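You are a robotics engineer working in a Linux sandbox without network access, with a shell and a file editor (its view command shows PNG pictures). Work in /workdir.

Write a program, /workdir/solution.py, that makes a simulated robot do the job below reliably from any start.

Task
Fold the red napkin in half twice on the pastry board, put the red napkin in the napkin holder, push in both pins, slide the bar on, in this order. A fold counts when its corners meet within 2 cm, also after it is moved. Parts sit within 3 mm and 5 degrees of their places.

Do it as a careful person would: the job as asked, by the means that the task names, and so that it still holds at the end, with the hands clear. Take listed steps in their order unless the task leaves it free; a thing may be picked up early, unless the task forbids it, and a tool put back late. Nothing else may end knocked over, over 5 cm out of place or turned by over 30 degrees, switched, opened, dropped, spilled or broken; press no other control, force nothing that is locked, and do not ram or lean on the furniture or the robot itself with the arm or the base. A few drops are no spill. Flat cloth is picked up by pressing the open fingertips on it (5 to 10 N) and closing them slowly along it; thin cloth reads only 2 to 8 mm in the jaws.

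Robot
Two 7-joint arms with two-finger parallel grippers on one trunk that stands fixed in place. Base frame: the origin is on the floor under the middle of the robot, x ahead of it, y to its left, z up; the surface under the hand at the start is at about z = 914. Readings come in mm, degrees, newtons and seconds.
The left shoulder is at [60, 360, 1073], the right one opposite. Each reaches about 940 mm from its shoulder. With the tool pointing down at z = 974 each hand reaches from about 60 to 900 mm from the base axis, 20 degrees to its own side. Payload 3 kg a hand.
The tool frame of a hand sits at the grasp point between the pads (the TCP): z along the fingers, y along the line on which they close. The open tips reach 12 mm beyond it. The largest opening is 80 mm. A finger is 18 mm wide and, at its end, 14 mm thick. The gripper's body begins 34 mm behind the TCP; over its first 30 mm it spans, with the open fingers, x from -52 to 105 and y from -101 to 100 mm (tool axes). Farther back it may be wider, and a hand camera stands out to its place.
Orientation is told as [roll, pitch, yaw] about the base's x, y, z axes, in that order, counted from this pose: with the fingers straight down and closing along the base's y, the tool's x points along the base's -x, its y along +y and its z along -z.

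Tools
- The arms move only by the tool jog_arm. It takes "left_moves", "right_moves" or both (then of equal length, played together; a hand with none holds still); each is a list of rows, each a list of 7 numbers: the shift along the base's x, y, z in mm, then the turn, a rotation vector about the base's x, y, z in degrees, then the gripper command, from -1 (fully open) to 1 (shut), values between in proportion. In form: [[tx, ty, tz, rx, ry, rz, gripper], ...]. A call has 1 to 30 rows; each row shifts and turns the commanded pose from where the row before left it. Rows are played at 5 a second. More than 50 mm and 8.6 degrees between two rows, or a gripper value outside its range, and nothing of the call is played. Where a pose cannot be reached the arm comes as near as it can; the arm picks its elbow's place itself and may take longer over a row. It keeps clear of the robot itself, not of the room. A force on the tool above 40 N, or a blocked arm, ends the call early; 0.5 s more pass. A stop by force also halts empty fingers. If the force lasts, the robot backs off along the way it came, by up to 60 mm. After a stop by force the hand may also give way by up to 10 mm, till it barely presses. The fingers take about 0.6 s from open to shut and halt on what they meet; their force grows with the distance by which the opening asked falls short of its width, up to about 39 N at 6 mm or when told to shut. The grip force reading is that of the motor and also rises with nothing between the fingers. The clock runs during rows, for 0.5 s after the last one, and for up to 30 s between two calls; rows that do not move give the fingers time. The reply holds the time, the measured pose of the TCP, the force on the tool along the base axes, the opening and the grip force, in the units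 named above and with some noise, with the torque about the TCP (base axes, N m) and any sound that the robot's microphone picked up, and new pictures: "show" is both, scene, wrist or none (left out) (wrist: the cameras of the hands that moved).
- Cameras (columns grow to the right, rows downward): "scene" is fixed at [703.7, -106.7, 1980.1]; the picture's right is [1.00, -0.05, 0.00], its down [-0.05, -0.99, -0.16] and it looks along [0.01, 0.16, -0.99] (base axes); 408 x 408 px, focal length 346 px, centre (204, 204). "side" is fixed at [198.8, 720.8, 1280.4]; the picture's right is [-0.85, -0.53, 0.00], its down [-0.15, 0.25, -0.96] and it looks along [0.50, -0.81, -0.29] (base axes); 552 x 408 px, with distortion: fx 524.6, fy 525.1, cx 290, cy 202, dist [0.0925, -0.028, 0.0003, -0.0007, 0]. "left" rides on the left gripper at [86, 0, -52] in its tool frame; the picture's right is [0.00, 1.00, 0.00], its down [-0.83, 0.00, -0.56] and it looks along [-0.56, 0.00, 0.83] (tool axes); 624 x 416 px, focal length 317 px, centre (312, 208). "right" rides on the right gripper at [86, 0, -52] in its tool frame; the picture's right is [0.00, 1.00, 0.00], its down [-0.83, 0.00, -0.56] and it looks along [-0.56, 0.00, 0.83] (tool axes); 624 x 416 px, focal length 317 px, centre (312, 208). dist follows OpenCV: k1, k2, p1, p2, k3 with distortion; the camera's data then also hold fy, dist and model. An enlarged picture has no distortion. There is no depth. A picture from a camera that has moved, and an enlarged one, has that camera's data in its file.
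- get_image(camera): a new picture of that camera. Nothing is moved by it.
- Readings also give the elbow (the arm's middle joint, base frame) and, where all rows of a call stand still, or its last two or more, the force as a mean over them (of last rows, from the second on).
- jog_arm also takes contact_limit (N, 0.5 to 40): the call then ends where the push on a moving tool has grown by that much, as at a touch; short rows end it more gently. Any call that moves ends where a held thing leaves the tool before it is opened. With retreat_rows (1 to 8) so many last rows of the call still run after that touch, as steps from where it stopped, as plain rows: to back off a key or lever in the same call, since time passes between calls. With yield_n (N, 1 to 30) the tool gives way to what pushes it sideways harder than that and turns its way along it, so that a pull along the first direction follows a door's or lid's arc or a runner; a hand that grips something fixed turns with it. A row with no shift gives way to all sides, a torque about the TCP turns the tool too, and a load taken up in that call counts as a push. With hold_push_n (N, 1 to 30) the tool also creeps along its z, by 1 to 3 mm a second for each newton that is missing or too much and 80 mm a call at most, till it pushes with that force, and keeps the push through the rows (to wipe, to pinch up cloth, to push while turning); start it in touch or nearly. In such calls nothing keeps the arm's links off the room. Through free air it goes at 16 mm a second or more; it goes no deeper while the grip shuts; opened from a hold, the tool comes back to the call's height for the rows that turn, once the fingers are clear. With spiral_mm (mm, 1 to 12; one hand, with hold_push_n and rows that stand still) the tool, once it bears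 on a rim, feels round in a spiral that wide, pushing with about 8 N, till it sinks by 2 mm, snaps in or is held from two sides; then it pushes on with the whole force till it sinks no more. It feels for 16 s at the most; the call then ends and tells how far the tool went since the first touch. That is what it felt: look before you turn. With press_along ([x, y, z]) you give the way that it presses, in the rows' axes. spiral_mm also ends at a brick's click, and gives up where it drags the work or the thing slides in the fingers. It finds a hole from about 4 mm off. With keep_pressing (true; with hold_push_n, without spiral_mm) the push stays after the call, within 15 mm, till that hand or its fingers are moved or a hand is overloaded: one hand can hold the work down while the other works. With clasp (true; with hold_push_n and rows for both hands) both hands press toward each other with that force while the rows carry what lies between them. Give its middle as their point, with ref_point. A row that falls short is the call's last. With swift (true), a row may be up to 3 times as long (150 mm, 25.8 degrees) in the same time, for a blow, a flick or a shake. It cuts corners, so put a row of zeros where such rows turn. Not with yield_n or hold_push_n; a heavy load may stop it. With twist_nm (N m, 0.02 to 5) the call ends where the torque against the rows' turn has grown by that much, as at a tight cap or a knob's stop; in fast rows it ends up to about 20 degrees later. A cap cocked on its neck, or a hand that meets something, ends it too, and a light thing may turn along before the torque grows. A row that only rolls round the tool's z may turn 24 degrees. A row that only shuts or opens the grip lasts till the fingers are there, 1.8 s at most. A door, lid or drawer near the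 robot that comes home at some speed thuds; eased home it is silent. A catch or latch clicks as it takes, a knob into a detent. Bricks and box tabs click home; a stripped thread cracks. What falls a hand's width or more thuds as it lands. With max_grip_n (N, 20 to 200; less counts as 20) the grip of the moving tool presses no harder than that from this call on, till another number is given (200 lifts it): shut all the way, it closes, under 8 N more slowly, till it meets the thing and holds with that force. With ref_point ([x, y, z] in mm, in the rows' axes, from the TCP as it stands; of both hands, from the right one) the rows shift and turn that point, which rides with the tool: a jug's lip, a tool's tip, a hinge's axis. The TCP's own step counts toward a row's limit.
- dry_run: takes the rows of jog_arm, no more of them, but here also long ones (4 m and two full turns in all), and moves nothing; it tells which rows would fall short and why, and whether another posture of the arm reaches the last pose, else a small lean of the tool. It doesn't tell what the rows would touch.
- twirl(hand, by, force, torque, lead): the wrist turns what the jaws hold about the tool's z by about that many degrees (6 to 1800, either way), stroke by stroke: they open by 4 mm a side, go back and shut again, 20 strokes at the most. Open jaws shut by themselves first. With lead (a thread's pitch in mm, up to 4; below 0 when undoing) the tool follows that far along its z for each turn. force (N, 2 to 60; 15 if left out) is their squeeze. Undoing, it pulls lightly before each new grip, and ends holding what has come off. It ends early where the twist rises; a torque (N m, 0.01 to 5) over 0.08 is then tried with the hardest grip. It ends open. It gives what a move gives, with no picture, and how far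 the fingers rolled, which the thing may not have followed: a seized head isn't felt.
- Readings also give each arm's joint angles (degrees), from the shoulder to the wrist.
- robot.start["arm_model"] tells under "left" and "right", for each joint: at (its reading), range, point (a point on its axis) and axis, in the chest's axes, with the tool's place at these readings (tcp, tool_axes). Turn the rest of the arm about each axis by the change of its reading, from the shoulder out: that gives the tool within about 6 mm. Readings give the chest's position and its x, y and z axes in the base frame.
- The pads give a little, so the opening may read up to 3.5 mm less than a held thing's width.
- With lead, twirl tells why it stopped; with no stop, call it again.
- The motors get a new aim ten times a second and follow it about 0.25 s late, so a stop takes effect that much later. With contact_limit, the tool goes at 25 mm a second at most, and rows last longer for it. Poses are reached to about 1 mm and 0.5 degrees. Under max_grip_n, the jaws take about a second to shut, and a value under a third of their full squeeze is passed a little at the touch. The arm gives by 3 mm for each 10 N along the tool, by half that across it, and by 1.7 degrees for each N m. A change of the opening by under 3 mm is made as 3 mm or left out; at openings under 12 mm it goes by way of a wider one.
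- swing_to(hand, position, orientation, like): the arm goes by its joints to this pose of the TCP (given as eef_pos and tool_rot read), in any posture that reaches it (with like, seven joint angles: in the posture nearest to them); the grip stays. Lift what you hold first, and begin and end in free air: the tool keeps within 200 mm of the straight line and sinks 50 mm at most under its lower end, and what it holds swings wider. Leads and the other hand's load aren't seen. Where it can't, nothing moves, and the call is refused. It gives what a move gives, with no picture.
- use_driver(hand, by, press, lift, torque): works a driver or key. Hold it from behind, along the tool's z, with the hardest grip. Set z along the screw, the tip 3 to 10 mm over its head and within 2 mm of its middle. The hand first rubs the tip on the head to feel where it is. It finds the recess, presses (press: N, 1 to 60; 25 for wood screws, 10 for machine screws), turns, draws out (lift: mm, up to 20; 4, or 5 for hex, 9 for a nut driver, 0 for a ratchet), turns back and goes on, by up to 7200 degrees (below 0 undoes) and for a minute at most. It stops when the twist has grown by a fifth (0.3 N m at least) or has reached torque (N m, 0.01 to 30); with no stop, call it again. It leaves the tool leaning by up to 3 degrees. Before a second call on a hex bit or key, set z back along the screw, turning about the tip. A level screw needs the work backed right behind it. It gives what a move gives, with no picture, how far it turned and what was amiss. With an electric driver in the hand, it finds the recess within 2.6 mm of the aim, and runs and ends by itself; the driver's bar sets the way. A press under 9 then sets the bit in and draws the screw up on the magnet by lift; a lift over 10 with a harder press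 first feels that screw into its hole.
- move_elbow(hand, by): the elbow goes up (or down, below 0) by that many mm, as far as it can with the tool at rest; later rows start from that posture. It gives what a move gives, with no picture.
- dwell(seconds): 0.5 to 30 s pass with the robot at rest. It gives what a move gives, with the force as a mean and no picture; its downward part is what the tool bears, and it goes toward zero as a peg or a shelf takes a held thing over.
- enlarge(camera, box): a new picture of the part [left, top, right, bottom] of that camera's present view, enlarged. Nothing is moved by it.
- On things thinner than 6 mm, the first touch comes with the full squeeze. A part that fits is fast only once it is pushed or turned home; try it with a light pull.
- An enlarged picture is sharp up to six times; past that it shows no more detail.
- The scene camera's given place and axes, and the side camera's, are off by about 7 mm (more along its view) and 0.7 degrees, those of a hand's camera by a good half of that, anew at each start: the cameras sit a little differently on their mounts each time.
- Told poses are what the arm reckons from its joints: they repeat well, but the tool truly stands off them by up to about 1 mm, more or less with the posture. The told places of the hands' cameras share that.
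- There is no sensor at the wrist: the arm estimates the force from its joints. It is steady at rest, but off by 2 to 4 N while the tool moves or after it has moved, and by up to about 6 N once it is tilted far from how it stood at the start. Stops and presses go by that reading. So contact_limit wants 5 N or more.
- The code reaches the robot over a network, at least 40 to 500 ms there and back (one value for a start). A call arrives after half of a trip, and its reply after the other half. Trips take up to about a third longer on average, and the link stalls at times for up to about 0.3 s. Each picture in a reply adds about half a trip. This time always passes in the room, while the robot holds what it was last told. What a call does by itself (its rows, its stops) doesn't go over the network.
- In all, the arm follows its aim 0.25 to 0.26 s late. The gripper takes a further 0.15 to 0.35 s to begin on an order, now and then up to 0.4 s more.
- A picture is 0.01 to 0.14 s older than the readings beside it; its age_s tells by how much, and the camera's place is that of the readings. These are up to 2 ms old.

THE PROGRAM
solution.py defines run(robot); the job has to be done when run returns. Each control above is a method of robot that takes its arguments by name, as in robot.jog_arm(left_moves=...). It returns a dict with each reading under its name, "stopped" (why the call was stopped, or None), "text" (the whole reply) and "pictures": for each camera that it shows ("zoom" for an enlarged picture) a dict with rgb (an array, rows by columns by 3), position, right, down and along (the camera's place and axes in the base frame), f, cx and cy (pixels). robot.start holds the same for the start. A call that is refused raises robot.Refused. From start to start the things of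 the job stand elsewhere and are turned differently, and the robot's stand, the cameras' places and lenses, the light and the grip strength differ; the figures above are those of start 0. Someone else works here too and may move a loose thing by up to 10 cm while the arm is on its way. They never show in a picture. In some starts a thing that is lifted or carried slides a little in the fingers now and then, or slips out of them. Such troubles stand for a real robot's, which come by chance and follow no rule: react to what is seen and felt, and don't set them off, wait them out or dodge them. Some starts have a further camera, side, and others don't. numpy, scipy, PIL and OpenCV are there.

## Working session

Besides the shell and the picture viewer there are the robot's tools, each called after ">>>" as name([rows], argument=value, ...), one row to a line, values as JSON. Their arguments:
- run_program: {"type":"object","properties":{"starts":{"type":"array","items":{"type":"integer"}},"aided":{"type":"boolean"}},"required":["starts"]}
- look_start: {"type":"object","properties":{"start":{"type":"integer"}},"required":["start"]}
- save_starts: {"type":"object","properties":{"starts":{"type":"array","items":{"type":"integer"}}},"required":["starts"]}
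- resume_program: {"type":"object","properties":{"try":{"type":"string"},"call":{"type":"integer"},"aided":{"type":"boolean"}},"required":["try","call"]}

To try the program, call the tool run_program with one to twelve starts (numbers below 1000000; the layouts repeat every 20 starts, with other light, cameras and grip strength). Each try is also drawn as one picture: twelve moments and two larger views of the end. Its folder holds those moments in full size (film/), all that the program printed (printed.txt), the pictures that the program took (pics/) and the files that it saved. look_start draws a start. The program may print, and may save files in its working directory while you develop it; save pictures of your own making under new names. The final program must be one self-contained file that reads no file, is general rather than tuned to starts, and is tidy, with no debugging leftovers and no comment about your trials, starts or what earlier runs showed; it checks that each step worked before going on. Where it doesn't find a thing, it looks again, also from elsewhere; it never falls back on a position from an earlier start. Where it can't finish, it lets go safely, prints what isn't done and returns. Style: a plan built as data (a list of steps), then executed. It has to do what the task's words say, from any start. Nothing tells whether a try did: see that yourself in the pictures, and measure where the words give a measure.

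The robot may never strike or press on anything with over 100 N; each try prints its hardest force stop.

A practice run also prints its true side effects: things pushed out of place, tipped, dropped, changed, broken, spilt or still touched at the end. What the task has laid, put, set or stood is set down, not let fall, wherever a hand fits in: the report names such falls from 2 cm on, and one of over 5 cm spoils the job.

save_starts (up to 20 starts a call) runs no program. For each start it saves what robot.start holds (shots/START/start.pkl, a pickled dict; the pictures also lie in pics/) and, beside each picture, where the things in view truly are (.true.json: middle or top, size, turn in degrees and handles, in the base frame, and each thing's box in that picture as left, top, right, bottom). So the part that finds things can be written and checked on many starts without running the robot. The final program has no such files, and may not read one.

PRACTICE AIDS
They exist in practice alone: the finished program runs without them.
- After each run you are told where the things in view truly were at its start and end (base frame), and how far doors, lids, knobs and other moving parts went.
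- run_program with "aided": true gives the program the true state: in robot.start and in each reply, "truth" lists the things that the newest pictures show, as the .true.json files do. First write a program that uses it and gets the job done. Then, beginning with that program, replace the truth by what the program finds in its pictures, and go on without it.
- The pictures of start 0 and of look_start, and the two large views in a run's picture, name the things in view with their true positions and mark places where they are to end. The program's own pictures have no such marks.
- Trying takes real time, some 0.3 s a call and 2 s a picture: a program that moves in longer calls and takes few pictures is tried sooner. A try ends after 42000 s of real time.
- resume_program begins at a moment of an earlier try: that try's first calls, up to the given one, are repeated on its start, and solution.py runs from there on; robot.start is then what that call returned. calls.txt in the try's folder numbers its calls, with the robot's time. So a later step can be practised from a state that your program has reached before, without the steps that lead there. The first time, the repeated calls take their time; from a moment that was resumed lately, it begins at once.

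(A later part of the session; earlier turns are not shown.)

```bash
cd /workdir && cat src/3_vision.py
```

```text
# ---------------------------------------------------------------- pictures

def tones(rgb):
    """Redness, yellowness and lightness of each pixel, as logarithms."""
    r, g, b = np.log(cv2.GaussianBlur(rgb.astype(np.float32), (0, 0), 0.8) + 4).transpose(2, 0, 1)
    return np.dstack([r - g, g - b, r])


def stone_tone(rgb):
    """The tones of the counter in a picture; all colours are judged against them."""
    t = tones(rgb).reshape(-1, 3)
    t = t[(t[:, 0] < 0.35) & (t[:, 1] > -0.05) & (t[:, 1] < 0.38) & (t[:, 2] > 3.9)]
    if len(t) < 1000:
        raise Failed("the counter is not in view")
    return np.median(t, 0)


class View:
    """A hand camera's picture, with the camera's place corrected for its mount."""

    def __init__(self, picture, pose, gap, mount=np.zeros(6), stone=np.zeros(3)):
        self.f = vec(picture["f"], picture.get("fy", picture["f"]))
        self.middle = vec(picture["cx"], picture["cy"]) - 0.5
        self.rgb = np.ascontiguousarray(picture["rgb"])
        if "dist" in picture:
            lens = np.vstack([np.c_[np.diag(self.f), self.middle], Z])
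            self.rgb = cv2.undistort(self.rgb, lens, vec(*picture["dist"]))
        self.told = (vec(*picture["position"]),
                     np.array([picture[k] for k in ("right", "down", "along")], float).T)
        self.set_mount(mount)
        self.tones = (tones(self.rgb) - stone).astype(np.float32)
        self.clear = np.ones(self.rgb.shape[:2], np.uint8)
        finger = [(-3, 14), (16, 14), (-3, -12), (5, -40), (36, -40)]
        for side in (-1, 1):
            body = np.array([(x, side * (gap / 2 + y), z) for y, z in finger for x in (-11, 11)])
            shape = self.pixel(pose[0] + body @ pose[1].T).astype(np.int32)
            cv2.fillConvexPoly(self.clear, cv2.convexHull(shape), 0)

    def set_mount(self, mount):
        eye, axes = self.told
        self.eye, self.axes = eye + axes @ mount[:3], axes @ turn(mount[3:])

    def pixel(self, points):
        d = (points - self.eye) @ self.axes
        return self.middle + self.f * d[..., :2] / np.maximum(d[..., 2:], 1)

    def point(self, pixels, z):
        d = (pixels - self.middle) / self.f @ self.axes[:, :2].T + self.axes[:, 2]
        return self.eye + d * (z - self.eye[2]) / d[..., 2:]

    def sample(self, points):
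        """The tones at a grid of points, and which of them the camera sees."""
        u, v = self.pixel(points).astype(np.float32).transpose(2, 0, 1)
        return (cv2.remap(self.tones, u, v, cv2.INTER_LINEAR, borderMode=cv2.BORDER_REPLICATE),
                cv2.remap(self.clear, u, v, cv2.INTER_NEAREST) > 0)


class Map:
    """A level rectangle as seen from straight above, each spot taken from the nearest view."""

    def __init__(self, views, area, cell=1.0):
        self.cell = cell
        along, across = np.meshgrid(np.arange(-area.length / 2, area.length / 2, cell),
                                    np.arange(-area.width / 2, area.width / 2, cell))
        self.points = area.point(along[..., None], across[..., None])
        merged = np.zeros(self.points.shape, np.float32)
        nearest = np.full(along.shape, np.inf)
        for view in views:
            colour, seen = view.sample(self.points)
            distance = np.where(seen, np.linalg.norm(self.points - view.eye, axis=2), np.inf)
            merged = np.where((distance < nearest)[..., None], colour, merged)
            nearest = np.minimum(distance, nearest)
        self.seen = np.isfinite(nearest)
        self.red, self.yellow, self.light = cv2.split(merged)


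def morph(mask, operation, size):
    disc = cv2.getStructuringElement(cv2.MORPH_ELLIPSE, (size, size))
    return cv2.morphologyEx(mask.astype(np.uint8), operation, disc) > 0


def patches(mask, least):
    """The connected parts of a mask with at least so many cells, largest first."""
    _, labels, stats, _ = cv2.connectedComponentsWithStats(mask.astype(np.uint8))
    sizes = stats[1:, cv2.CC_STAT_AREA]
    return [labels == k + 1 for k in np.argsort(-sizes)[:20] if sizes[k] >= least]


def peaks(score, least, count, apart=9):
    """Rows and columns of the highest local maxima."""
    top = (score >= cv2.dilate(score, np.ones((apart, apart)))) & (score > least)
    cells = np.argwhere(top)[np.argsort(-score[top])[:count]]
    return cells[:, 0], cells[:, 1]


def worktop(z):
    """The stretch of counter that the arms can work on."""
    return Rect(vec(765, 0, z), 0, 510, 1300)


def matching_pixels(a, b):
    """Pairs of pixels at which two views show the same speck on the counter."""
    half, search = 14, 16
    maps = [Map([view], worktop(COUNTER + 4)) for view in (a, b)]
    detail = [cv2.GaussianBlur(m.light - m.red, (0, 0), 1.2)
              - cv2.GaussianBlur(m.light - m.red, (0, 0), 7) for m in maps]
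    both = cv2.erode((maps[0].seen & maps[1].seen).astype(np.uint8), np.ones((41, 41)))
    wide = half + search
    both = np.pad(both[wide:-wide, wide:-wide], wide)
    specks = cv2.goodFeaturesToTrack(detail[0], 250, 0.002, 14, mask=both, blockSize=9)
    pairs = []
    for x, y in [] if specks is None else specks[:, 0].astype(int):
        score = cv2.matchTemplate(detail[1][y - wide:y + wide + 1, x - wide:x + wide + 1],
                                  detail[0][y - half:y + half + 1, x - half:x + half + 1],
                                  cv2.TM_CCOEFF_NORMED)
        j, i = np.unravel_index(score.argmax(), score.shape)
        if score[j, i] > 0.8 and 0 < i < 2 * search and 0 < j < 2 * search:
            fine = [(p - r) / (2 * (p - 2 * q + r) - 1e-9)
                    for p, q, r in (score[j, i - 1:i + 2], score[j - 1:j + 2, i])]
            spot = maps[0].points[y, x]
            pairs.append([a.pixel(spot), b.pixel(spot + at(vec(i, j) - search + fine, 0))])
    return np.reshape(pairs, (-1, 2, 2))


def triangulate(a, in_a, b, in_b):
    """Where two views' rays through pairs of pixels pass closest, and by how much they miss."""
    low, high = [(a.point(in_a, z) - b.point(in_b, z))[:, :2] for z in (COUNTER, COUNTER + 1)]
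    rate = high - low
    height = -(low * rate).sum(1, keepdims=True) / ((rate * rate).sum(1, keepdims=True) + 5e-4)
    return a.point(in_a, COUNTER + height), low + rate * height


def fit_mount(views):
    """The shift and turn of a camera on its mount that make its views agree."""
    pairs = [(a, b, matching_pixels(a, b)) for a, b in itertools.combinations(views, 2)]
    if sum(len(pixels) for _, _, pixels in pairs) < 40:
        raise Failed("the hand camera's views have too little in common")

    def misfit(mount):
        for view in views:
            view.set_mount(mount)
        errors = [0.3 * mount / vec(4, 4, 4, 0.4, 0.4, 0.4)]
        for a, b, pixels in pairs:
            points, miss = triangulate(a, pixels[:, 0], b, pixels[:, 1])
            errors += [miss.ravel(), 0.2 * np.tanh((points[:, 2] - COUNTER) / 3)]
        return np.concatenate(errors)

    return least_squares(misfit, np.zeros(6), loss="soft_l1", f_scale=0.4).x


# ---------------------------------------------------------------- finding things

def yellowish(top):
    """Wood and brass, as against cloth, steel and stone. Shade makes everything yellower."""
    return top.yellow > np.clip(0.14 - 0.14 * top.light, 0.07, 0.27)


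def red_checks(top):
    return morph(top.seen & (top.red - top.yellow > 0.45), cv2.MORPH_OPEN, 5)


def dyed_cloth(top):
    """The napkin's red and pink stripes, where they are lit well enough to tell from stone."""
    dyed = (top.red - 1.3 * top.yellow > 0.13) & (top.yellow < 0.07) & (top.light > -1.3)
    return morph(dyed & top.seen, cv2.MORPH_OPEN, 5) | red_checks(top)


def find_board(views):
    top = Map(views, worktop(BOARD_TOP))
    wood = top.seen & yellowish(top) & (top.yellow - top.red > 0.02) & (top.light > -0.9)
    wood = morph(wood, cv2.MORPH_OPEN, 7)
    for part in patches(morph(wood | dyed_cloth(top), cv2.MORPH_CLOSE, 5), 30000):
        if np.any(part & wood):
            board = bounding_rect(top.points[part & wood])
            if max(abs(board.length - BOARD_SIZE), abs(board.width - BOARD_SIZE)) < 16:
                return Rect(board.centre, board.yaw, BOARD_SIZE, BOARD_SIZE)
    raise Failed("the pastry board is not in full view")


def napkin_outline(views, board):
    """Points on the napkin's visible edge, as it lies on the board."""
    top = Map(views, Rect(board.point(0, 0, 2), board.yaw, BOARD_SIZE + 220, BOARD_SIZE + 220))
    checks = red_checks(top)
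    plain = (top.seen & ~yellowish(top) & (board.margin(top.points) > 6)
             & (cv2.distanceTransform(np.uint8(~checks), cv2.DIST_L2, 3) < 50))
    cloth = morph(morph(dyed_cloth(top) | plain, cv2.MORPH_CLOSE, 3), cv2.MORPH_OPEN, 3)
    parts = [part for part in patches(cloth, 2000) if np.count_nonzero(part & checks) > 400]
    if not parts:
        raise Failed("the napkin is not in view")
    contours, _ = cv2.findContours(np.uint8(parts[0]), cv2.RETR_EXTERNAL, cv2.CHAIN_APPROX_NONE)
    x, y = max(contours, key=len)[:, 0].T
    visible = morph(top.seen, cv2.MORPH_ERODE, 5)[y, x]
    if not visible.any():
        raise Failed("the napkin's edge is not in view")
    return top.points[y[visible], x[visible]]


def napkin_rect(outline, yaw):
    """The rectangle along whose sides most of an outline runs."""
    box = bounding_rect(outline, yaw)

    def rect(p):
        return Rect(box.point(p[0], p[1]), box.yaw + p[2], box.length + p[3], box.width + p[4])

    return rect(least_squares(lambda p: np.r_[rect(p).margin(outline), 0.1 * p], np.zeros(5),
                              loss="cauchy", f_scale=3).x)


def find_checks(views, near, yaw):
    """The field of red checks on the folded napkin. Its centre is their centre of area."""
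    top = Map(views, Rect(near, yaw, 440, 440))
    checks = morph(red_checks(top), cv2.MORPH_OPEN, 7)
    fields = patches(morph(checks, cv2.MORPH_DILATE, 37), 10000)
    if not fields:
        raise Failed("the napkin is not in view")
    points = top.points[checks & fields[0]]
    return bounding_rect(points, yaw)._replace(centre=points.mean(0))


def agreement(earlier, later, area):
    """How alike the napkin's pattern is in two sets of views, from -1 to 1."""
    maps = [Map(views, area, 2) for views in (earlier, later)]
    both = maps[0].seen & maps[1].seen
    return float(np.corrcoef([(m.red - m.yellow)[both] for m in maps])[0, 1])


def ring_kernel(cell, *bands):
    """A filter that adds up weighted means over (inner radius, outer radius, weight) bands."""
    n = math.ceil(max(band[1] for band in bands) / cell) + 1
    radius = np.hypot(*np.mgrid[-n:n + 1, -n:n + 1])
    kernel = np.zeros(radius.shape)
    for inner, outer, weight in bands:
        band = np.clip(np.minimum(radius - inner / cell, outer / cell - radius) + 0.5, 0, 1)
        kernel += weight * band / band.sum()
    return kernel


def find_rings(views, area, cell):
    """Middles of the brass rings in an area, the clearest first."""
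    top = Map(views, area, cell)
    brass = np.clip((top.yellow - top.red - 0.05) / 0.3, 0, 1) * top.seen
    score = cv2.filter2D(brass, -1, ring_kernel(cell, (5, 8, 1), (8, 11, -1)))
    score = cv2.GaussianBlur(score, (0, 0), 0.7 / cell)
    return top.points[peaks(score, 0.25, 12, round(24 / cell))]


def find_holder(views, area=worktop(HOLDER_TOP), cell=1.0):
    """The holder's floor, with u along the line through its two sockets."""
    for a, b in itertools.combinations(find_rings(views, area, cell), 2):
        if abs(norm(a - b) - PIN_SPACING) < 7:
            holder = Rect(at((a + b) / 2, HOLDER_FLOOR), wrap(heading(b - a), 180),
                          HOLDER_INSIDE, HOLDER_INSIDE)
            walls = [Map(views, Rect(p, holder.yaw, 10, 180), 2) for p in (a, b)]
            redness = [np.median(wall.red[wall.seen]) for wall in walls]
            if min(redness) > -0.05 and max(redness) > 0.12:    # glare may bleach one wall
                return holder
    raise Failed("the napkin holder's sockets are not in view")


def brass_streaks(view):
    """The pixels of each patch of brass in a view."""
    red, yellow, light = cv2.split(view.tones)
    brass = (yellow - 0.5 * red > 0.42) & (light > -1.9) & (view.clear > 0)
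    brass = morph(morph(brass, cv2.MORPH_CLOSE, 5), cv2.MORPH_OPEN, 3)
    return [np.argwhere(part)[:, ::-1].astype(float) for part in patches(brass, 60)]


def fit_silhouette(view, corners, count, contrast):
    """Fit a convex body to a picture. Gives its parameters and the mean contrast along its edge.

    corners(parameters) are the body's points; contrast compares the tones inside and outside.
    """
    image = cv2.GaussianBlur(view.tones, (0, 0), 0.8)

    def misfit(parameters):
        hull = cv2.convexHull(view.pixel(corners(parameters)).astype(np.float32))[:, 0]
        sides = np.roll(hull, -1, 0) - hull
        lengths = np.linalg.norm(sides, axis=1) + 1e-6
        ends = np.cumsum(lengths)
        way = (np.arange(400) + 0.5) / 400 * ends[-1]
        k = np.searchsorted(ends, way)
        edge = hull[k] + sides[k] * (1 - (ends[k] - way) / lengths[k])[:, None]
        out = sides[k][:, ::-1] * [1, -1] / lengths[k][:, None]
        u, v = np.float32([edge - 2 * out, edge + 2 * out]).transpose(2, 0, 1)
        seen = cv2.remap(view.clear, u, v, cv2.INTER_NEAREST).all(0)
        return -float(np.mean(contrast(*cv2.remap(image, u, v, cv2.INTER_LINEAR)) * seen))

    simplex = np.vstack([np.zeros(count), np.eye(count)])
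    best = minimize(misfit, simplex[0], method="Nelder-Mead",
                    options=dict(initial_simplex=simplex, xatol=0.03, fatol=1e-4))
    return best.x, -best.fun


def brass_contrast(inside, outside):
    return np.tanh((inside - outside) @ vec(-0.5, 1, 0) / 0.4)


def any_contrast(inside, outside):
    return np.tanh(np.linalg.norm((inside - outside) * vec(1.5, 1.5, 1), axis=-1) / 0.4)


def upright_pins(view, ground, height):
    """Feet of the pins that stand so high above a level."""
    rim = np.array([toward(a) for a in range(0, 360, 20)])
    body = np.vstack([rim * PIN_RADIUS, rim * PIN_RADIUS + Z * (height - 1),
                      rim * (PIN_RADIUS - 1) + Z * height])
    feet = []
    for pixels in brass_streaks(view):
        low, high = view.point(pixels, ground), view.point(pixels, ground + height)
        away = unit(at(low.mean(0) - view.eye, 0))
        by_foot = ((low - view.eye) @ away).min() + PIN_RADIUS
        by_head = ((high - view.eye) @ away).max() - PIN_RADIUS
        guess = at(view.eye + away * by_head, ground)
        if abs(by_foot - by_head) < 10 and worktop(ground).margin(guess) > 0:
            p, contrast = fit_silhouette(view, lambda p: guess + at(p, 0) + body, 2, brass_contrast)
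            if contrast > 0.3:
                feet.append(guess + at(p, 0))
    return feet


def streak_ends(pixels):
    middle = pixels.mean(0)
    spread, axes = np.linalg.eigh(np.cov(pixels.T))
    return middle + np.outer([-1, 1], axes[:, 1] * math.sqrt(3 * spread[1]))


def lying_pin(a, b):
    """The axis of a pin that lies on its side, from two views."""
    for in_a, in_b in itertools.product(*[map(streak_ends, brass_streaks(v)) for v in (a, b)]):
        for order in (1, -1):
            (p, q), miss = triangulate(a, in_a, b, in_b[::order])
            pin = Rect((p + q) / 2, wrap(heading(q - p), 180), PIN_LENGTH, 2 * PIN_RADIUS)
            if (np.abs(miss).max() < 4 and abs(norm((q - p)[:2]) - PIN_LENGTH) < 8
                    and abs(q[2] - p[2]) < 28 and COUNTER - 5 < pin.centre[2] < HOLDER_TOP + 10):
                return pin
    raise Failed("no pin lies in view")


def bar_likeness(view, face):
    """How well a level rectangle passes for the bar's top: grey, smooth and sharply edged."""
    top = Map([view], face._replace(length=face.length + 15, width=face.width + 13))
    body = np.s_[11:-10, 30:-30]
    if top.seen[body].mean() < 0.7 or np.median(top.yellow[body] + 0.1 * top.light[body]) > 0.17:
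        return 0.0
    image = np.dstack([top.red, top.yellow, top.light])
    across = np.linalg.norm(cv2.blur(image[2:] - image[:-2], (21, 1)), axis=2)[:, 15:-15]
    along = np.linalg.norm(np.mean(image[9:-8, 2:] - image[9:-8, :-2], 0), axis=1)
    edges = [np.median(across[2:10], 1).max(), np.median(across[-10:-2], 1).max(),
             along[2:11].max(), along[-11:-2].max()]
    grain = np.linalg.norm(np.diff(cv2.blur(image, (3, 3))[body][:, ::4], 2, axis=1), axis=2)
    return float(np.prod(edges) ** 0.25 / (np.median(grain) + 0.01))


def find_bar(view, levels, expected=None):
    """The bar's underside, about on one of the levels. Pairs of dark spots are tried as holes."""
    best, bar = 0.0, None
    for level in levels:
        top = Map([view], worktop(level + BAR_HEIGHT))
        darkness = cv2.filter2D(top.light, -1, ring_kernel(1, (0, 4.5, -1), (6, 9, 1)))
        darkness *= morph(top.seen, cv2.MORPH_ERODE, 11) & (cv2.blur(top.red, (15, 15)) < 0.2)
        cells = peaks(darkness, 0.15, 100)
        holes = zip(top.points[cells], np.minimum(darkness[cells], 0.6) / 0.6)
        for (a, dark_a), (b, dark_b) in itertools.combinations(holes, 2):
            scale = norm(a - b) / PIN_SPACING
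            if abs(scale - 1) < 0.04:
                face = Rect((a + b) / 2, wrap(heading(b - a), 180), BAR_LENGTH * scale, BAR_WIDTH)
                score = bar_likeness(view, face) * math.sqrt(dark_a * dark_b)
                middle = view.eye + (face.centre - view.eye) / scale - BAR_HEIGHT * Z
                if expected is not None and norm(middle - expected) < 15:
                    score *= 2
                if score > best:
                    best, bar = score, Rect(middle, face.yaw, BAR_LENGTH, BAR_WIDTH)
    if best < 4.5:
        raise Failed("the bar is not in view")
    return bar


def bar_on_board(view, expected):
    """The exact place of the bar, from the outline of its top against the wood."""
    rough = find_bar(view, [BOARD_TOP], expected)
    middle = view.point(view.pixel(rough.centre + BAR_HEIGHT * Z), BOARD_TOP + BAR_HEIGHT)

    def face(p):
        return rough._replace(centre=middle + at(p, 0), yaw=rough.yaw + p[2] / 2)

    p, _ = fit_silhouette(view, lambda p: face(p).corners(), 3, any_contrast)
    return face(p)._replace(centre=at(face(p).centre, BOARD_TOP))
```

```bash
cd /workdir && cat build.py && echo ---- && cat dev/ed.py && echo ---- && cat dev/vary.py && echo ---- && cat dev/vary1.py && echo ---- && cat dev/vary0.py && echo ---- && cat dev/spy.py && echo ---- && cat dev/res.py && cat t.sh t2.sh f2.sh
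```

```text
"""build.py final | dev [first last [statefile]]"""
import sys,glob
src=''.join(open(f).read() for f in sorted(glob.glob('/workdir/src/[0-9]_*.py')))
a=sys.argv[1:]
if a[0]=='dev':
    st=[open(f,'rb').read() for f in a[3:]]
    src+=f"\n\nFIRST,LAST,STATE={a[1] if len(a)>1 else 0},{a[2] if len(a)>2 else 99},{st!r}\n"+open('/workdir/dev/vary.py').read()+open('/workdir/dev/spy.py').read()
compile(src,'solution.py','exec'); open('/workdir/solution.py','w').write(src); print(len(src.splitlines()),'lines')
----
def sub(p,a,b):
    s=open(p).read(); assert s.count(a)==1,(p,a,s.count(a)); open(p,'w').write(s.replace(a,b))
def cut(p,a,b,new):
    s=open(p).read(); i=s.index(a); j=s.index(b,i+1); open(p,'w').write(s[:i]+new+s[j:])
H,A,V,C,P,L,S=['/workdir/'+x for x in ('src/1_head.py','src/2_arms.py','src/3_vision.py','src/4_cloth.py','src/5_parts.py','src/6_plan.py','dev/spy.py')]
----
SHOTS=['fold_once','fold_again','carry_napkin','centre_napkin']
PROBE=[]
TRACE=['find_board','napkin_rect','find_holder','find_checks']
def VARY(key): pass
_held=check_held
def check_held(job,hands):
    p=np.mean([job.arms.pos(h) for h in hands],0); job.robot.shot(f'p{job.robot.n:03d}',job,at(p,(p[2]+930)/2),70*len(hands))
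    O=np.array(job.robot.nap['own_corners']); log('HELD',job.robot.tag[0],[job.arms.gap(h) for h in hands],'03',_s(O[0]-O[3]),'12',_s(O[1]-O[2]),'32',_s(O[3]-O[2]),'z',_s(O[:,2]-926))
    _held(job,hands)
TRACE+=['agreement','upright_pins','exact_socket','find_bar','bar_on_board','lying_pin']
Q=dict(to=40,rise=9,dx=12)
def fold_again(job):
    survey(job)
    arms, board, napkin = job.arms, job.board, job.napkin
    end = at(board.point(-80, -135), CLOTH_TCP)
    ways = [Rect(end + 205 * toward(yaw), yaw) for yaw in board.yaw + np.arange(90, 115)]
    way = next((w for w in ways if in_reach(RIGHT, w.point(0, 0, HANG), DOWN)), ways[-1])
    arms.opening[RIGHT]=Q.get('wide',80)
    arms.move({RIGHT: (napkin.point(Q.get('dx',0), 0, 45), tool(napkin.yaw)), LEFT: aside(LEFT)})
    touch = arms.press({RIGHT:9}, BOARD_TOP + 1)[RIGHT]
    arms.play({RIGHT: [arms.aim[RIGHT]] * 12}, open_to=Q.get('to',40))
    arms.move({RIGHT: (at(arms.aim[RIGHT][0], touch + Q.get('rise',9)), None)}, step=6)
    arms.jaws([RIGHT], 0); job.view(RIGHT)
    arms.shift({RIGHT: 50 * Z}, step=12); job.view(RIGHT)
    arms.shift({RIGHT: 60 * Z}, step=12); job.view(RIGHT)
    hang_and_lay(job, way, {RIGHT: (0, tool(way.yaw - 90))}, Q.get('lay',[(0,[(0,HANG)])]+SECOND_LAY))
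TEST=[Step('p',[fold_again])]
----
SHOTS=['fold_once','fold_again','carry_napkin','centre_napkin']
PROBE=[]
TRACE=['find_board','napkin_rect','find_holder','find_checks']
def VARY(key): pass
_held=check_held
def check_held(job,hands):
    p=np.mean([job.arms.pos(h) for h in hands],0); job.robot.shot(f'p{job.robot.n:03d}',job,at(p,(p[2]+930)/2),70*len(hands))
    O=np.array(job.robot.nap['own_corners']); log('HELD',job.robot.tag[0],[job.arms.gap(h) for h in hands],'03',_s(O[0]-O[3]),'12',_s(O[1]-O[2]),'32',_s(O[3]-O[2]),'z',_s(O[:,2]-926))
    _held(job,hands)
TRACE+=['agreement','upright_pins','exact_socket','find_bar','bar_on_board','lying_pin']
----
SHOTS=['fold_once','smooth_corners','turn_strip','fold_again','smooth_top','carry_napkin','centre_napkin']
PROBE=[]
TRACE=['fit_mount','find_board','napkin_rect','napkin_corner','find_holder','upright_pins','exact_socket','find_bar','bar_on_board','lying_pin','find_checks']
def VARY(key): pass
----


# ======== practice harness
import time, pickle, traceback, sys
np.set_printoptions(precision=1, suppress=True, linewidth=250)
_LOG = open("log.txt", "w")
def log(*a): print(*a, file=_LOG, flush=True)
def _s(v): return ','.join(f"{x:.1f}".rstrip('0').rstrip('.') for x in v)
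def _r(r): return None if r is None else f"[{_s(r.centre[:2])} yaw {r.yaw:.1f} {r.length:.0f}x{r.width:.0f}]"
class Spy:
    def __init__(s, r):
        s.r = r; s.Refused = r.Refused; s.n = 0; s.tag = 'x'; s.seen = {}; s.start = r.start
        if 'left_eef_pos' not in s.start: s.start = r.dwell(seconds=.5)
        s.cams = r.start.get('pictures', {}); s.note(r.start)
        if 'scene' not in s.cams:
            try: s.cams = r.get_image(camera='side')['pictures']
            except Exception: s.cams = r.get_image(camera='scene')['pictures']
    def note(s, L):
        T = {}
        for t in L.get('truth') or []:
            n = t['name']
            if n == 'red napkin': T[n] = ' '.join(_s(c) for c in t['own_corners']) + f" top {t['top_z']} open {t['lies_open']}"; s.nap = t
            elif n in ('brass pin', 'weight bar', 'pin block', 'bottle stopper'): T[n] = T.get(n, '') + f"{_s(t['centre'])} y{t['yaw']} t{t['tilt']}; "
            elif n in ('pastry board', 'napkin holder') and 'top' in t: T[n] = f"{_s(t['top'])} y{t['yaw']}"
        for n, v in T.items():
            if s.seen.get(n) != v: log('      T', n, v)
        s.seen.update(T)
    def get_image(s, **k):
        s.n += 1; L = s.last = s.r.get_image(**k); s.note(L); return L
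    def __getattr__(s, name):
        def call(**k):
            s.n += 1; t = time.time(); L = getattr(s.r, name)(**k)
            hs = [h for h in HANDS if h + '_moves' in k] or HANDS
            if 'left_eef_pos' in L:
                log(f"  #{s.n} t={L['t']:.1f}/{time.time()-t:.0f}", *[f"| {h[0]} {_s(L[h+'_eef_pos'])} r{_s(np.round(L[h+'_tool_rot']))} F{_s(L[h+'_contact_force'])} g{L[h+'_finger_gap']}" for h in hs], {a: b for a, b in k.items() if 'moves' not in a} or '', L['stopped'] or '')
            for ln in L['text'].splitlines():
                if not ln.startswith(('t:', 'left_', 'right_', 'chest', 'left joints allow', 'right joints allow', 'stops so far', 'hardest press')): log('   >>', ln[:260])
            if s.tag in PROBE and hasattr(s, 'nap') and name == 'jog_arm' and (L['right_finger_gap'] < 20 or s.shut):
                s.get_image(camera='right'); O = np.array(s.nap['own_corners']); log('PROBE', L['right_finger_gap'], ' '.join(_s(c) for c in (O - O[2])))
            s.shut = L.get('right_finger_gap', 80) < 20
            return L
        return call
    def shot(s, name, job, c=None, e=None):
        cam = 'side' if 'side' in s.cams else 'scene'
        if cam not in s.cams: return s.get_image(camera='scene')
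        p = s.cams[cam]; zs = (920, 960) if c is None else (c[2] - e / 2, c[2] + e / 2); c = job.napkin.centre if c is None else c; e = e or max(job.napkin.length, job.napkin.width) / 2 + 25
        d = np.array([[c[0] + x, c[1] + y, z] for x in (-e, e) for y in (-e, e) for z in zs]) - p['position']; z = d @ p['along']
        uv = np.c_[p['cx'] + p['f'] * (d @ p['right']) / z, p['cy'] + p['f'] * (d @ p['down']) / z]; h, w = p['rgb'].shape[:2]
        box = [int(x) for x in (*np.clip(uv.min(0), 0, [w - 20, h - 20]), *np.clip(uv.max(0), 20, [w, h]))]
        s.n += 1; L = s.r.enlarge(camera=cam, box=box); s.note(L)
        cv2.imwrite(f's_{name}.png', L['pictures']['zoom']['rgb'][:, :, ::-1])
_view = Job.view
def _v(job, hand):
    v = _view(job, hand); s = job.robot; name = f"v{s.n:03d}_{s.tag}_{hand[0]}"; log('    view', name)
    cv2.imwrite(name + '.png', v.rgb[:, :, ::-1])
    pickle.dump(dict(args=(s.last['pictures'][hand], job.arms.pose(hand), job.arms.gap(hand), job.mount[hand], job.stone[hand]), truth=s.last.get('truth'), board=job.board and tuple(job.board), holder=job.holder and tuple(job.holder)), open(name + '.pkl', 'wb'))
    return v
Job.view = _v
def _trace(name):
    f = globals()[name]
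    def g(*a, **k):
        try: r = f(*a, **k)
        except Failed as e: log('    ?', name, 'FAILED', e); raise
        log('    =', name, _r(r) if isinstance(r, Rect) else np.round(r, 1).tolist() if r is not None else None); return r
    globals()[name] = g
for _n in TRACE: _trace(_n)
def _wrap(action):
    name = getattr(action, '__name__', None) or action.func.__name__
    def g(job):
        s = job.robot; s.tag = name; log('ACT', name); _save(job)
        try:
            r = action(job)
            if isinstance(r, (bool, np.bool_)): log('GOAL', name, r, _r(job.napkin))
            return r
        except Exception as e: log('FAIL', name, repr(e), '' if isinstance(e, Failed) else traceback.format_exc()); raise
        finally:
            if name in SHOTS and job.napkin is not None and hasattr(s, 'nap'):
                s.shot(name, job); O = np.array(s.nap['own_corners'])
                D = np.linalg.norm(O[:, None] - O, axis=2)
                log('RES', name, f"03 {_s(O[0]-O[3])} 12 {_s(O[1]-O[2])}" if D.max() > 100 else f"spread {D.max():.0f} " + ' '.join(_s(c) for c in (O - O[2])))
    return g
_carry = carry_out
def _save(job):
    pickle.dump({k: (('R',) + tuple(v) if isinstance(v, Rect) else v) for k, v in vars(job).items() if k not in ('robot', 'arms', 'surveyed', 'views')}, open(f'state_{job.robot.n}.pkl', 'wb'))
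def carry_out(job, step):
    log('STEP', step.name, 'call', job.robot.n)
    return _carry(job, step._replace(actions=[_wrap(a) for a in step.actions], mend=[_wrap(a) for a in step.mend], goal=step.goal and _wrap(step.goal)))
_run = run
def run(robot):
    global PLAN
    B = [t['top'] for t in robot.start.get('truth') or [] if t['name'] == 'pastry board' and 'top' in t]
    key = int(np.argmin(np.linalg.norm(np.array([(809,14),(807,-32),(792,6),(743,17),(716,43),(730,24),(807,-38),(784,-22),(794,11),(714,13),(730,17),(736,26),(786,19),(763,-20),(817,-31),(754,20),(787,7),(742,14),(775,18),(768,18)]) - B[0][:2], axis=1))) if B else 0
    t0 = time.time(); VARY(key)
    if STATE:
        init = Job.__init__
        def again(job, r):
            sts = [{k: Rect(*v[1:]) if isinstance(v, tuple) and v[0] == 'R' else v for k, v in pickle.loads(b).items()} for b in STATE]
            if len(sts) > 1:
                r.get_image(camera='scene'); sts.sort(key=lambda q: norm(q['napkin'].centre[:2] - r.nap['centre'][:2]))
            init(job, r); vars(job).update(sts[0])
        Job.__init__ = again
    PLAN = globals().get('TEST') or PLAN[FIRST:LAST]
    _run(Spy(robot)); log('END real', round(time.time() - t0))
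----
import re,glob,sys
for d in sorted(glob.glob(sys.argv[1])):
    o=[]
    for l in open(d+'/log.txt'):
        w=l.split()
        if l.startswith('VARY'): o.append(' '.join(w[1:]))
        elif l.startswith('FAIL'): o.append('FAIL '+l.split('(')[1][1:22])
        elif l.startswith('RES') and (len(sys.argv)<3 or w[1] in sys.argv[2:]):
            n=''.join(x[0] for x in w[1].split('_'))
            o.append(f"{n} {w[3]} {w[5]}" if w[2]=='03' else f"{n} [{w[3]}] {w[4]} {w[5]} {w[7]}")
    print(d[5:].replace('_start','/'),' | '.join(o))
#!/bin/bash
# t.sh [n]: show the last n tries
for d in $(ls -d runs/* | tail -${1:-1}); do echo $d; grep -h 'HELD\|RES\|FAIL\|stopped\|VARY' $d/log.txt | cut -c1-130; done
D=1 W=300 python3 grid.py v/g.png 4 $(for d in $(ls -d runs/* | tail -${1:-1}); do ls $d/s_p*.png; ls $d/s_[cf]*.png; done) && echo ok
#!/bin/bash
for d in $(ls -d runs/* | tail -${1:-1}); do echo $d; grep -h 'HELD\|RES\|FAIL\|stopped\|VARY' $d/log.txt | cut -c1-130; done
W=250 python3 grid.py v/g.png 6 $(for d in $(ls -d runs/* | tail -${1:-1}); do ls $d/v*.png | tail -3; ls $d/s_p*.png | head -3; done) && echo ok
#!/bin/bash
(cat dev/vary1.py; echo "Q=dict($1)"; cat dev/f2.py) > dev/vary.py; python3 build.py dev 0 9 ${2:-runs/041_start42/state_35.pkl}
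```

```bash
cd /workdir && ls runs | tail -30; cat runs/041_start71/printed.txt | tail -50; echo; cat runs/041_start37/printed.txt | tail -80
```

```text
038_start26
039_start40
039_start41
039_start42
039_start44
039_start45
039_start46
039_start48
039_start50
039_start52
039_start54
039_start56
039_start66
040_start50
041_start33
041_start37
041_start40
041_start42
041_start46
041_start48
041_start52
041_start56
041_start60
041_start62
041_start67
041_start71
042_start42
043_start42
044_start42
045_start42
put in the near pin: stopped in row 5 (right hand): the held thing left the tool; the commanded pose is now the measured one
put in the near pin: the pin is not where it should be
put in the near pin: the pin is not where it should be
put in the near pin: the pin is not where it should be
put in the near pin: the pin is not where it should be
put in the near pin: the pin is not where it should be
Not done: put in the near pin; push the near pin home; slide the bar on; take the hands away

put in the far pin: stopped in row 3 (left hand): the held thing left the tool; the commanded pose is now the measured one
put in the far pin: stopped in row 3 (left hand): the held thing left the tool; the commanded pose is now the measured one
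put in the far pin: stopped in row 1 (right hand): the held thing left the tool; the commanded pose is now the measured one
put in the near pin: stopped in row 3 (left hand): the held thing left the tool; the commanded pose is now the measured one
put in the near pin: stopped in row 1 (left hand): the held thing left the tool; the commanded pose is now the measured one
put in the near pin: the pin is not where it should be
put in the near pin: the pin is not where it should be
put in the near pin: the pin is not where it should be
put in the near pin: the pin is not where it should be
Not done: put in the near pin; push the near pin home; slide the bar on; take the hands away
```

```bash
cd /workdir && grep -n 'ACT\|FAIL\|brass pin\|= \|GOAL\|STEP' runs/041_start37/log.txt | cut -c1-190 | awk '/put in the far pin/{f=1} f' | grep -v 'FAILED no pin lies' | head -170
```

```text
132:STEP put in the far pin call 77
133:ACT pin_stands
136:    = find_holder [689.5,-299 yaw 0.0 210x210]
137:    = upright_pins []
138:GOAL pin_stands False [684.4,-298.5 yaw -0.5 138x165]
139:ACT fetch_pin
142:    = upright_pins [[608.7, 383.4, 934.0], [653.2, 403.4, 934.0]]
145:    = upright_pins [[652.0, 404.9, 934.0], [607.7, 384.7, 934.0]]
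152:FAIL fetch_pin Failed('stopped in row 3 (left hand): the held thing left the tool; the commanded pose is now the measured one') 
157:ACT pin_stands
159:      T brass pin 607,382,946 y-80.0 t0; 654,402,946 y-66.0 t0; 
161:    = find_holder [689.5,-299.5 yaw 0.2 210x210]
162:    = upright_pins []
163:GOAL pin_stands False [684.4,-298.5 yaw -0.5 138x165]
164:ACT fetch_pin
168:    = find_board [741.2,14.2 yaw -1.3 350x350]
169:    = upright_pins []
170:    = upright_pins []
251:    = upright_pins [[608.1, 383.4, 934.0], [653.2, 403.2, 934.0]]
254:    = upright_pins [[651.8, 405.1, 934.0], [606.9, 384.9, 934.0]]
263:FAIL fetch_pin Failed('stopped in row 3 (left hand): the held thing left the tool; the commanded pose is now the measured one') 
268:ACT pin_stands
270:      T brass pin 607,382,946 y-75.0 t0; 653,402,946 y-66.0 t0; 
273:    = find_holder [689.5,-299.5 yaw 0.2 210x210]
274:    = upright_pins []
275:GOAL pin_stands False [684.4,-298.5 yaw -0.5 138x165]
276:ACT fetch_pin
280:    = find_board [741.5,14.5 yaw -1.2 350x350]
281:    = upright_pins []
282:    = upright_pins []
363:    = upright_pins [[607.8, 383.3, 934.0], [652.7, 403.2, 934.0]]
366:    = upright_pins [[651.2, 404.6, 934.0], [606.4, 384.4, 934.0]]
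377:ACT insert_pin
380:      T brass pin 637,14,954 y-76.0 t0; 653,402,946 y-66.0 t0; 
382:    = upright_pins [[637.2, 14.9, 926.0]]
390:FAIL insert_pin Failed('stopped in row 1 (right hand): the held thing left the tool; the commanded pose is now the measured one') 
395:ACT pin_stands
397:      T brass pin 637,14,954 y-75.0 t0; 653,402,946 y-66.0 t0; 
399:    = find_holder [690,-299.5 yaw 0.2 210x210]
400:    = upright_pins []
401:GOAL pin_stands False [684.4,-298.5 yaw -0.5 138x165]
402:ACT fetch_pin
406:    = find_board [741.5,14.3 yaw -1.4 350x350]
407:    = upright_pins [[636.5, 15.7, 926.0]]
408:ACT insert_pin
412:    = upright_pins [[636.8, 14.8, 926.0]]
421:      T brass pin 806,-301,996 y-75.0 t0; 653,402,946 y-66.0 t0; 
423:    = exact_socket [805.6, -299.2, 940.0]
431:ACT pin_stands
435:      T brass pin 805,-302,950 y-75.0 t0; 653,402,946 y-66.0 t0; 
437:    = find_holder [689,-300.5 yaw -0.2 210x210]
438:    = upright_pins [[803.4, -300.1, 940.0]]
439:GOAL pin_stands True [684.4,-298.5 yaw -0.5 138x165]
440:STEP push the far pin home call 299
441:ACT look_for_holder
444:    = find_holder [688.5,-300.5 yaw -0.2 210x210]
445:ACT push_pin_home
449:STEP put in the near pin call 304
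450:ACT pin_stands
453:    = find_holder [688.5,-300.5 yaw -0.2 210x210]
454:    = upright_pins [[803.6, -299.9, 940.0]]
455:GOAL pin_stands False [684.4,-298.5 yaw -0.5 138x165]
456:ACT fetch_pin
459:    = upright_pins [[652.3, 403.1, 934.0]]
462:    = upright_pins [[652.0, 404.9, 934.0]]
471:FAIL fetch_pin Failed('stopped in row 3 (left hand): the held thing left the tool; the commanded pose is now the measured one') 
476:ACT pin_stands
478:      T brass pin 805,-302,950 y-75.0 t0; 652,402,946 y-75.0 t0; 
480:    = find_holder [688.5,-300.5 yaw -0.2 210x210]
481:    = upright_pins [[803.7, -299.7, 940.0]]
482:GOAL pin_stands False [684.4,-298.5 yaw -0.5 138x165]
483:ACT fetch_pin
487:    = find_board [741,14.1 yaw -1.4 350x350]
488:    = upright_pins []
489:    = upright_pins []
570:    = upright_pins [[652.2, 403.0, 934.0]]
573:    = upright_pins [[651.7, 404.7, 934.0]]
583:FAIL fetch_pin Failed('stopped in row 1 (left hand): the held thing left the tool; the commanded pose is now the measured one') 
588:ACT pin_stands
590:      T brass pin 805,-302,950 y-75.0 t0; 636,-15,930 y0.0 t90; 
592:    = find_holder [688.5,-300 yaw 0.0 210x210]
593:    = upright_pins [[804.4, -299.4, 940.0]]
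594:GOAL pin_stands False [684.4,-298.5 yaw -0.5 138x165]
595:ACT fetch_pin
599:    = find_board [741.4,14.4 yaw -1.3 350x350]
600:    = upright_pins [[645.8, 29.0, 926.0]]
601:ACT insert_pin
605:    = upright_pins []
606:FAIL insert_pin Failed('the pin is not where it should be') 
611:ACT pin_stands
614:    = find_holder [688.5,-300 yaw 0.0 210x210]
615:    = upright_pins [[803.8, -299.6, 940.0]]
616:GOAL pin_stands False [684.4,-298.5 yaw -0.5 138x165]
617:ACT fetch_pin
621:    = find_board [741.3,14.4 yaw -1.3 350x350]
622:    = upright_pins [[645.9, 31.7, 926.0]]
623:ACT insert_pin
627:    = upright_pins []
628:FAIL insert_pin Failed('the pin is not where it should be') 
633:ACT pin_stands
636:    = find_holder [688.5,-300 yaw 0.0 210x210]
637:    = upright_pins [[804.1, -299.3, 940.0]]
638:GOAL pin_stands False [684.4,-298.5 yaw -0.5 138x165]
639:ACT fetch_pin
643:    = find_board [741.2,14.4 yaw -1.3 350x350]
644:    = upright_pins [[645.1, 28.2, 926.0]]
645:ACT insert_pin
649:    = upright_pins []
650:FAIL insert_pin Failed('the pin is not where it should be') 
655:ACT pin_stands
658:    = find_holder [688.5,-300.5 yaw -0.2 210x210]
659:    = upright_pins [[804.7, -299.6, 940.0]]
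660:GOAL pin_stands False [684.4,-298.5 yaw -0.5 138x165]
661:ACT fetch_pin
665:    = find_board [741.1,14.5 yaw -1.3 350x350]
666:    = upright_pins [[645.2, 26.4, 926.0]]
667:ACT insert_pin
671:    = upright_pins []
672:FAIL insert_pin Failed('the pin is not where it should be') 
677:ACT pin_stands
680:    = find_holder [688.5,-300.5 yaw -0.2 210x210]
681:    = upright_pins [[803.3, -300.4, 940.0]]
682:GOAL pin_stands False [684.4,-298.5 yaw -0.5 138x165]
```

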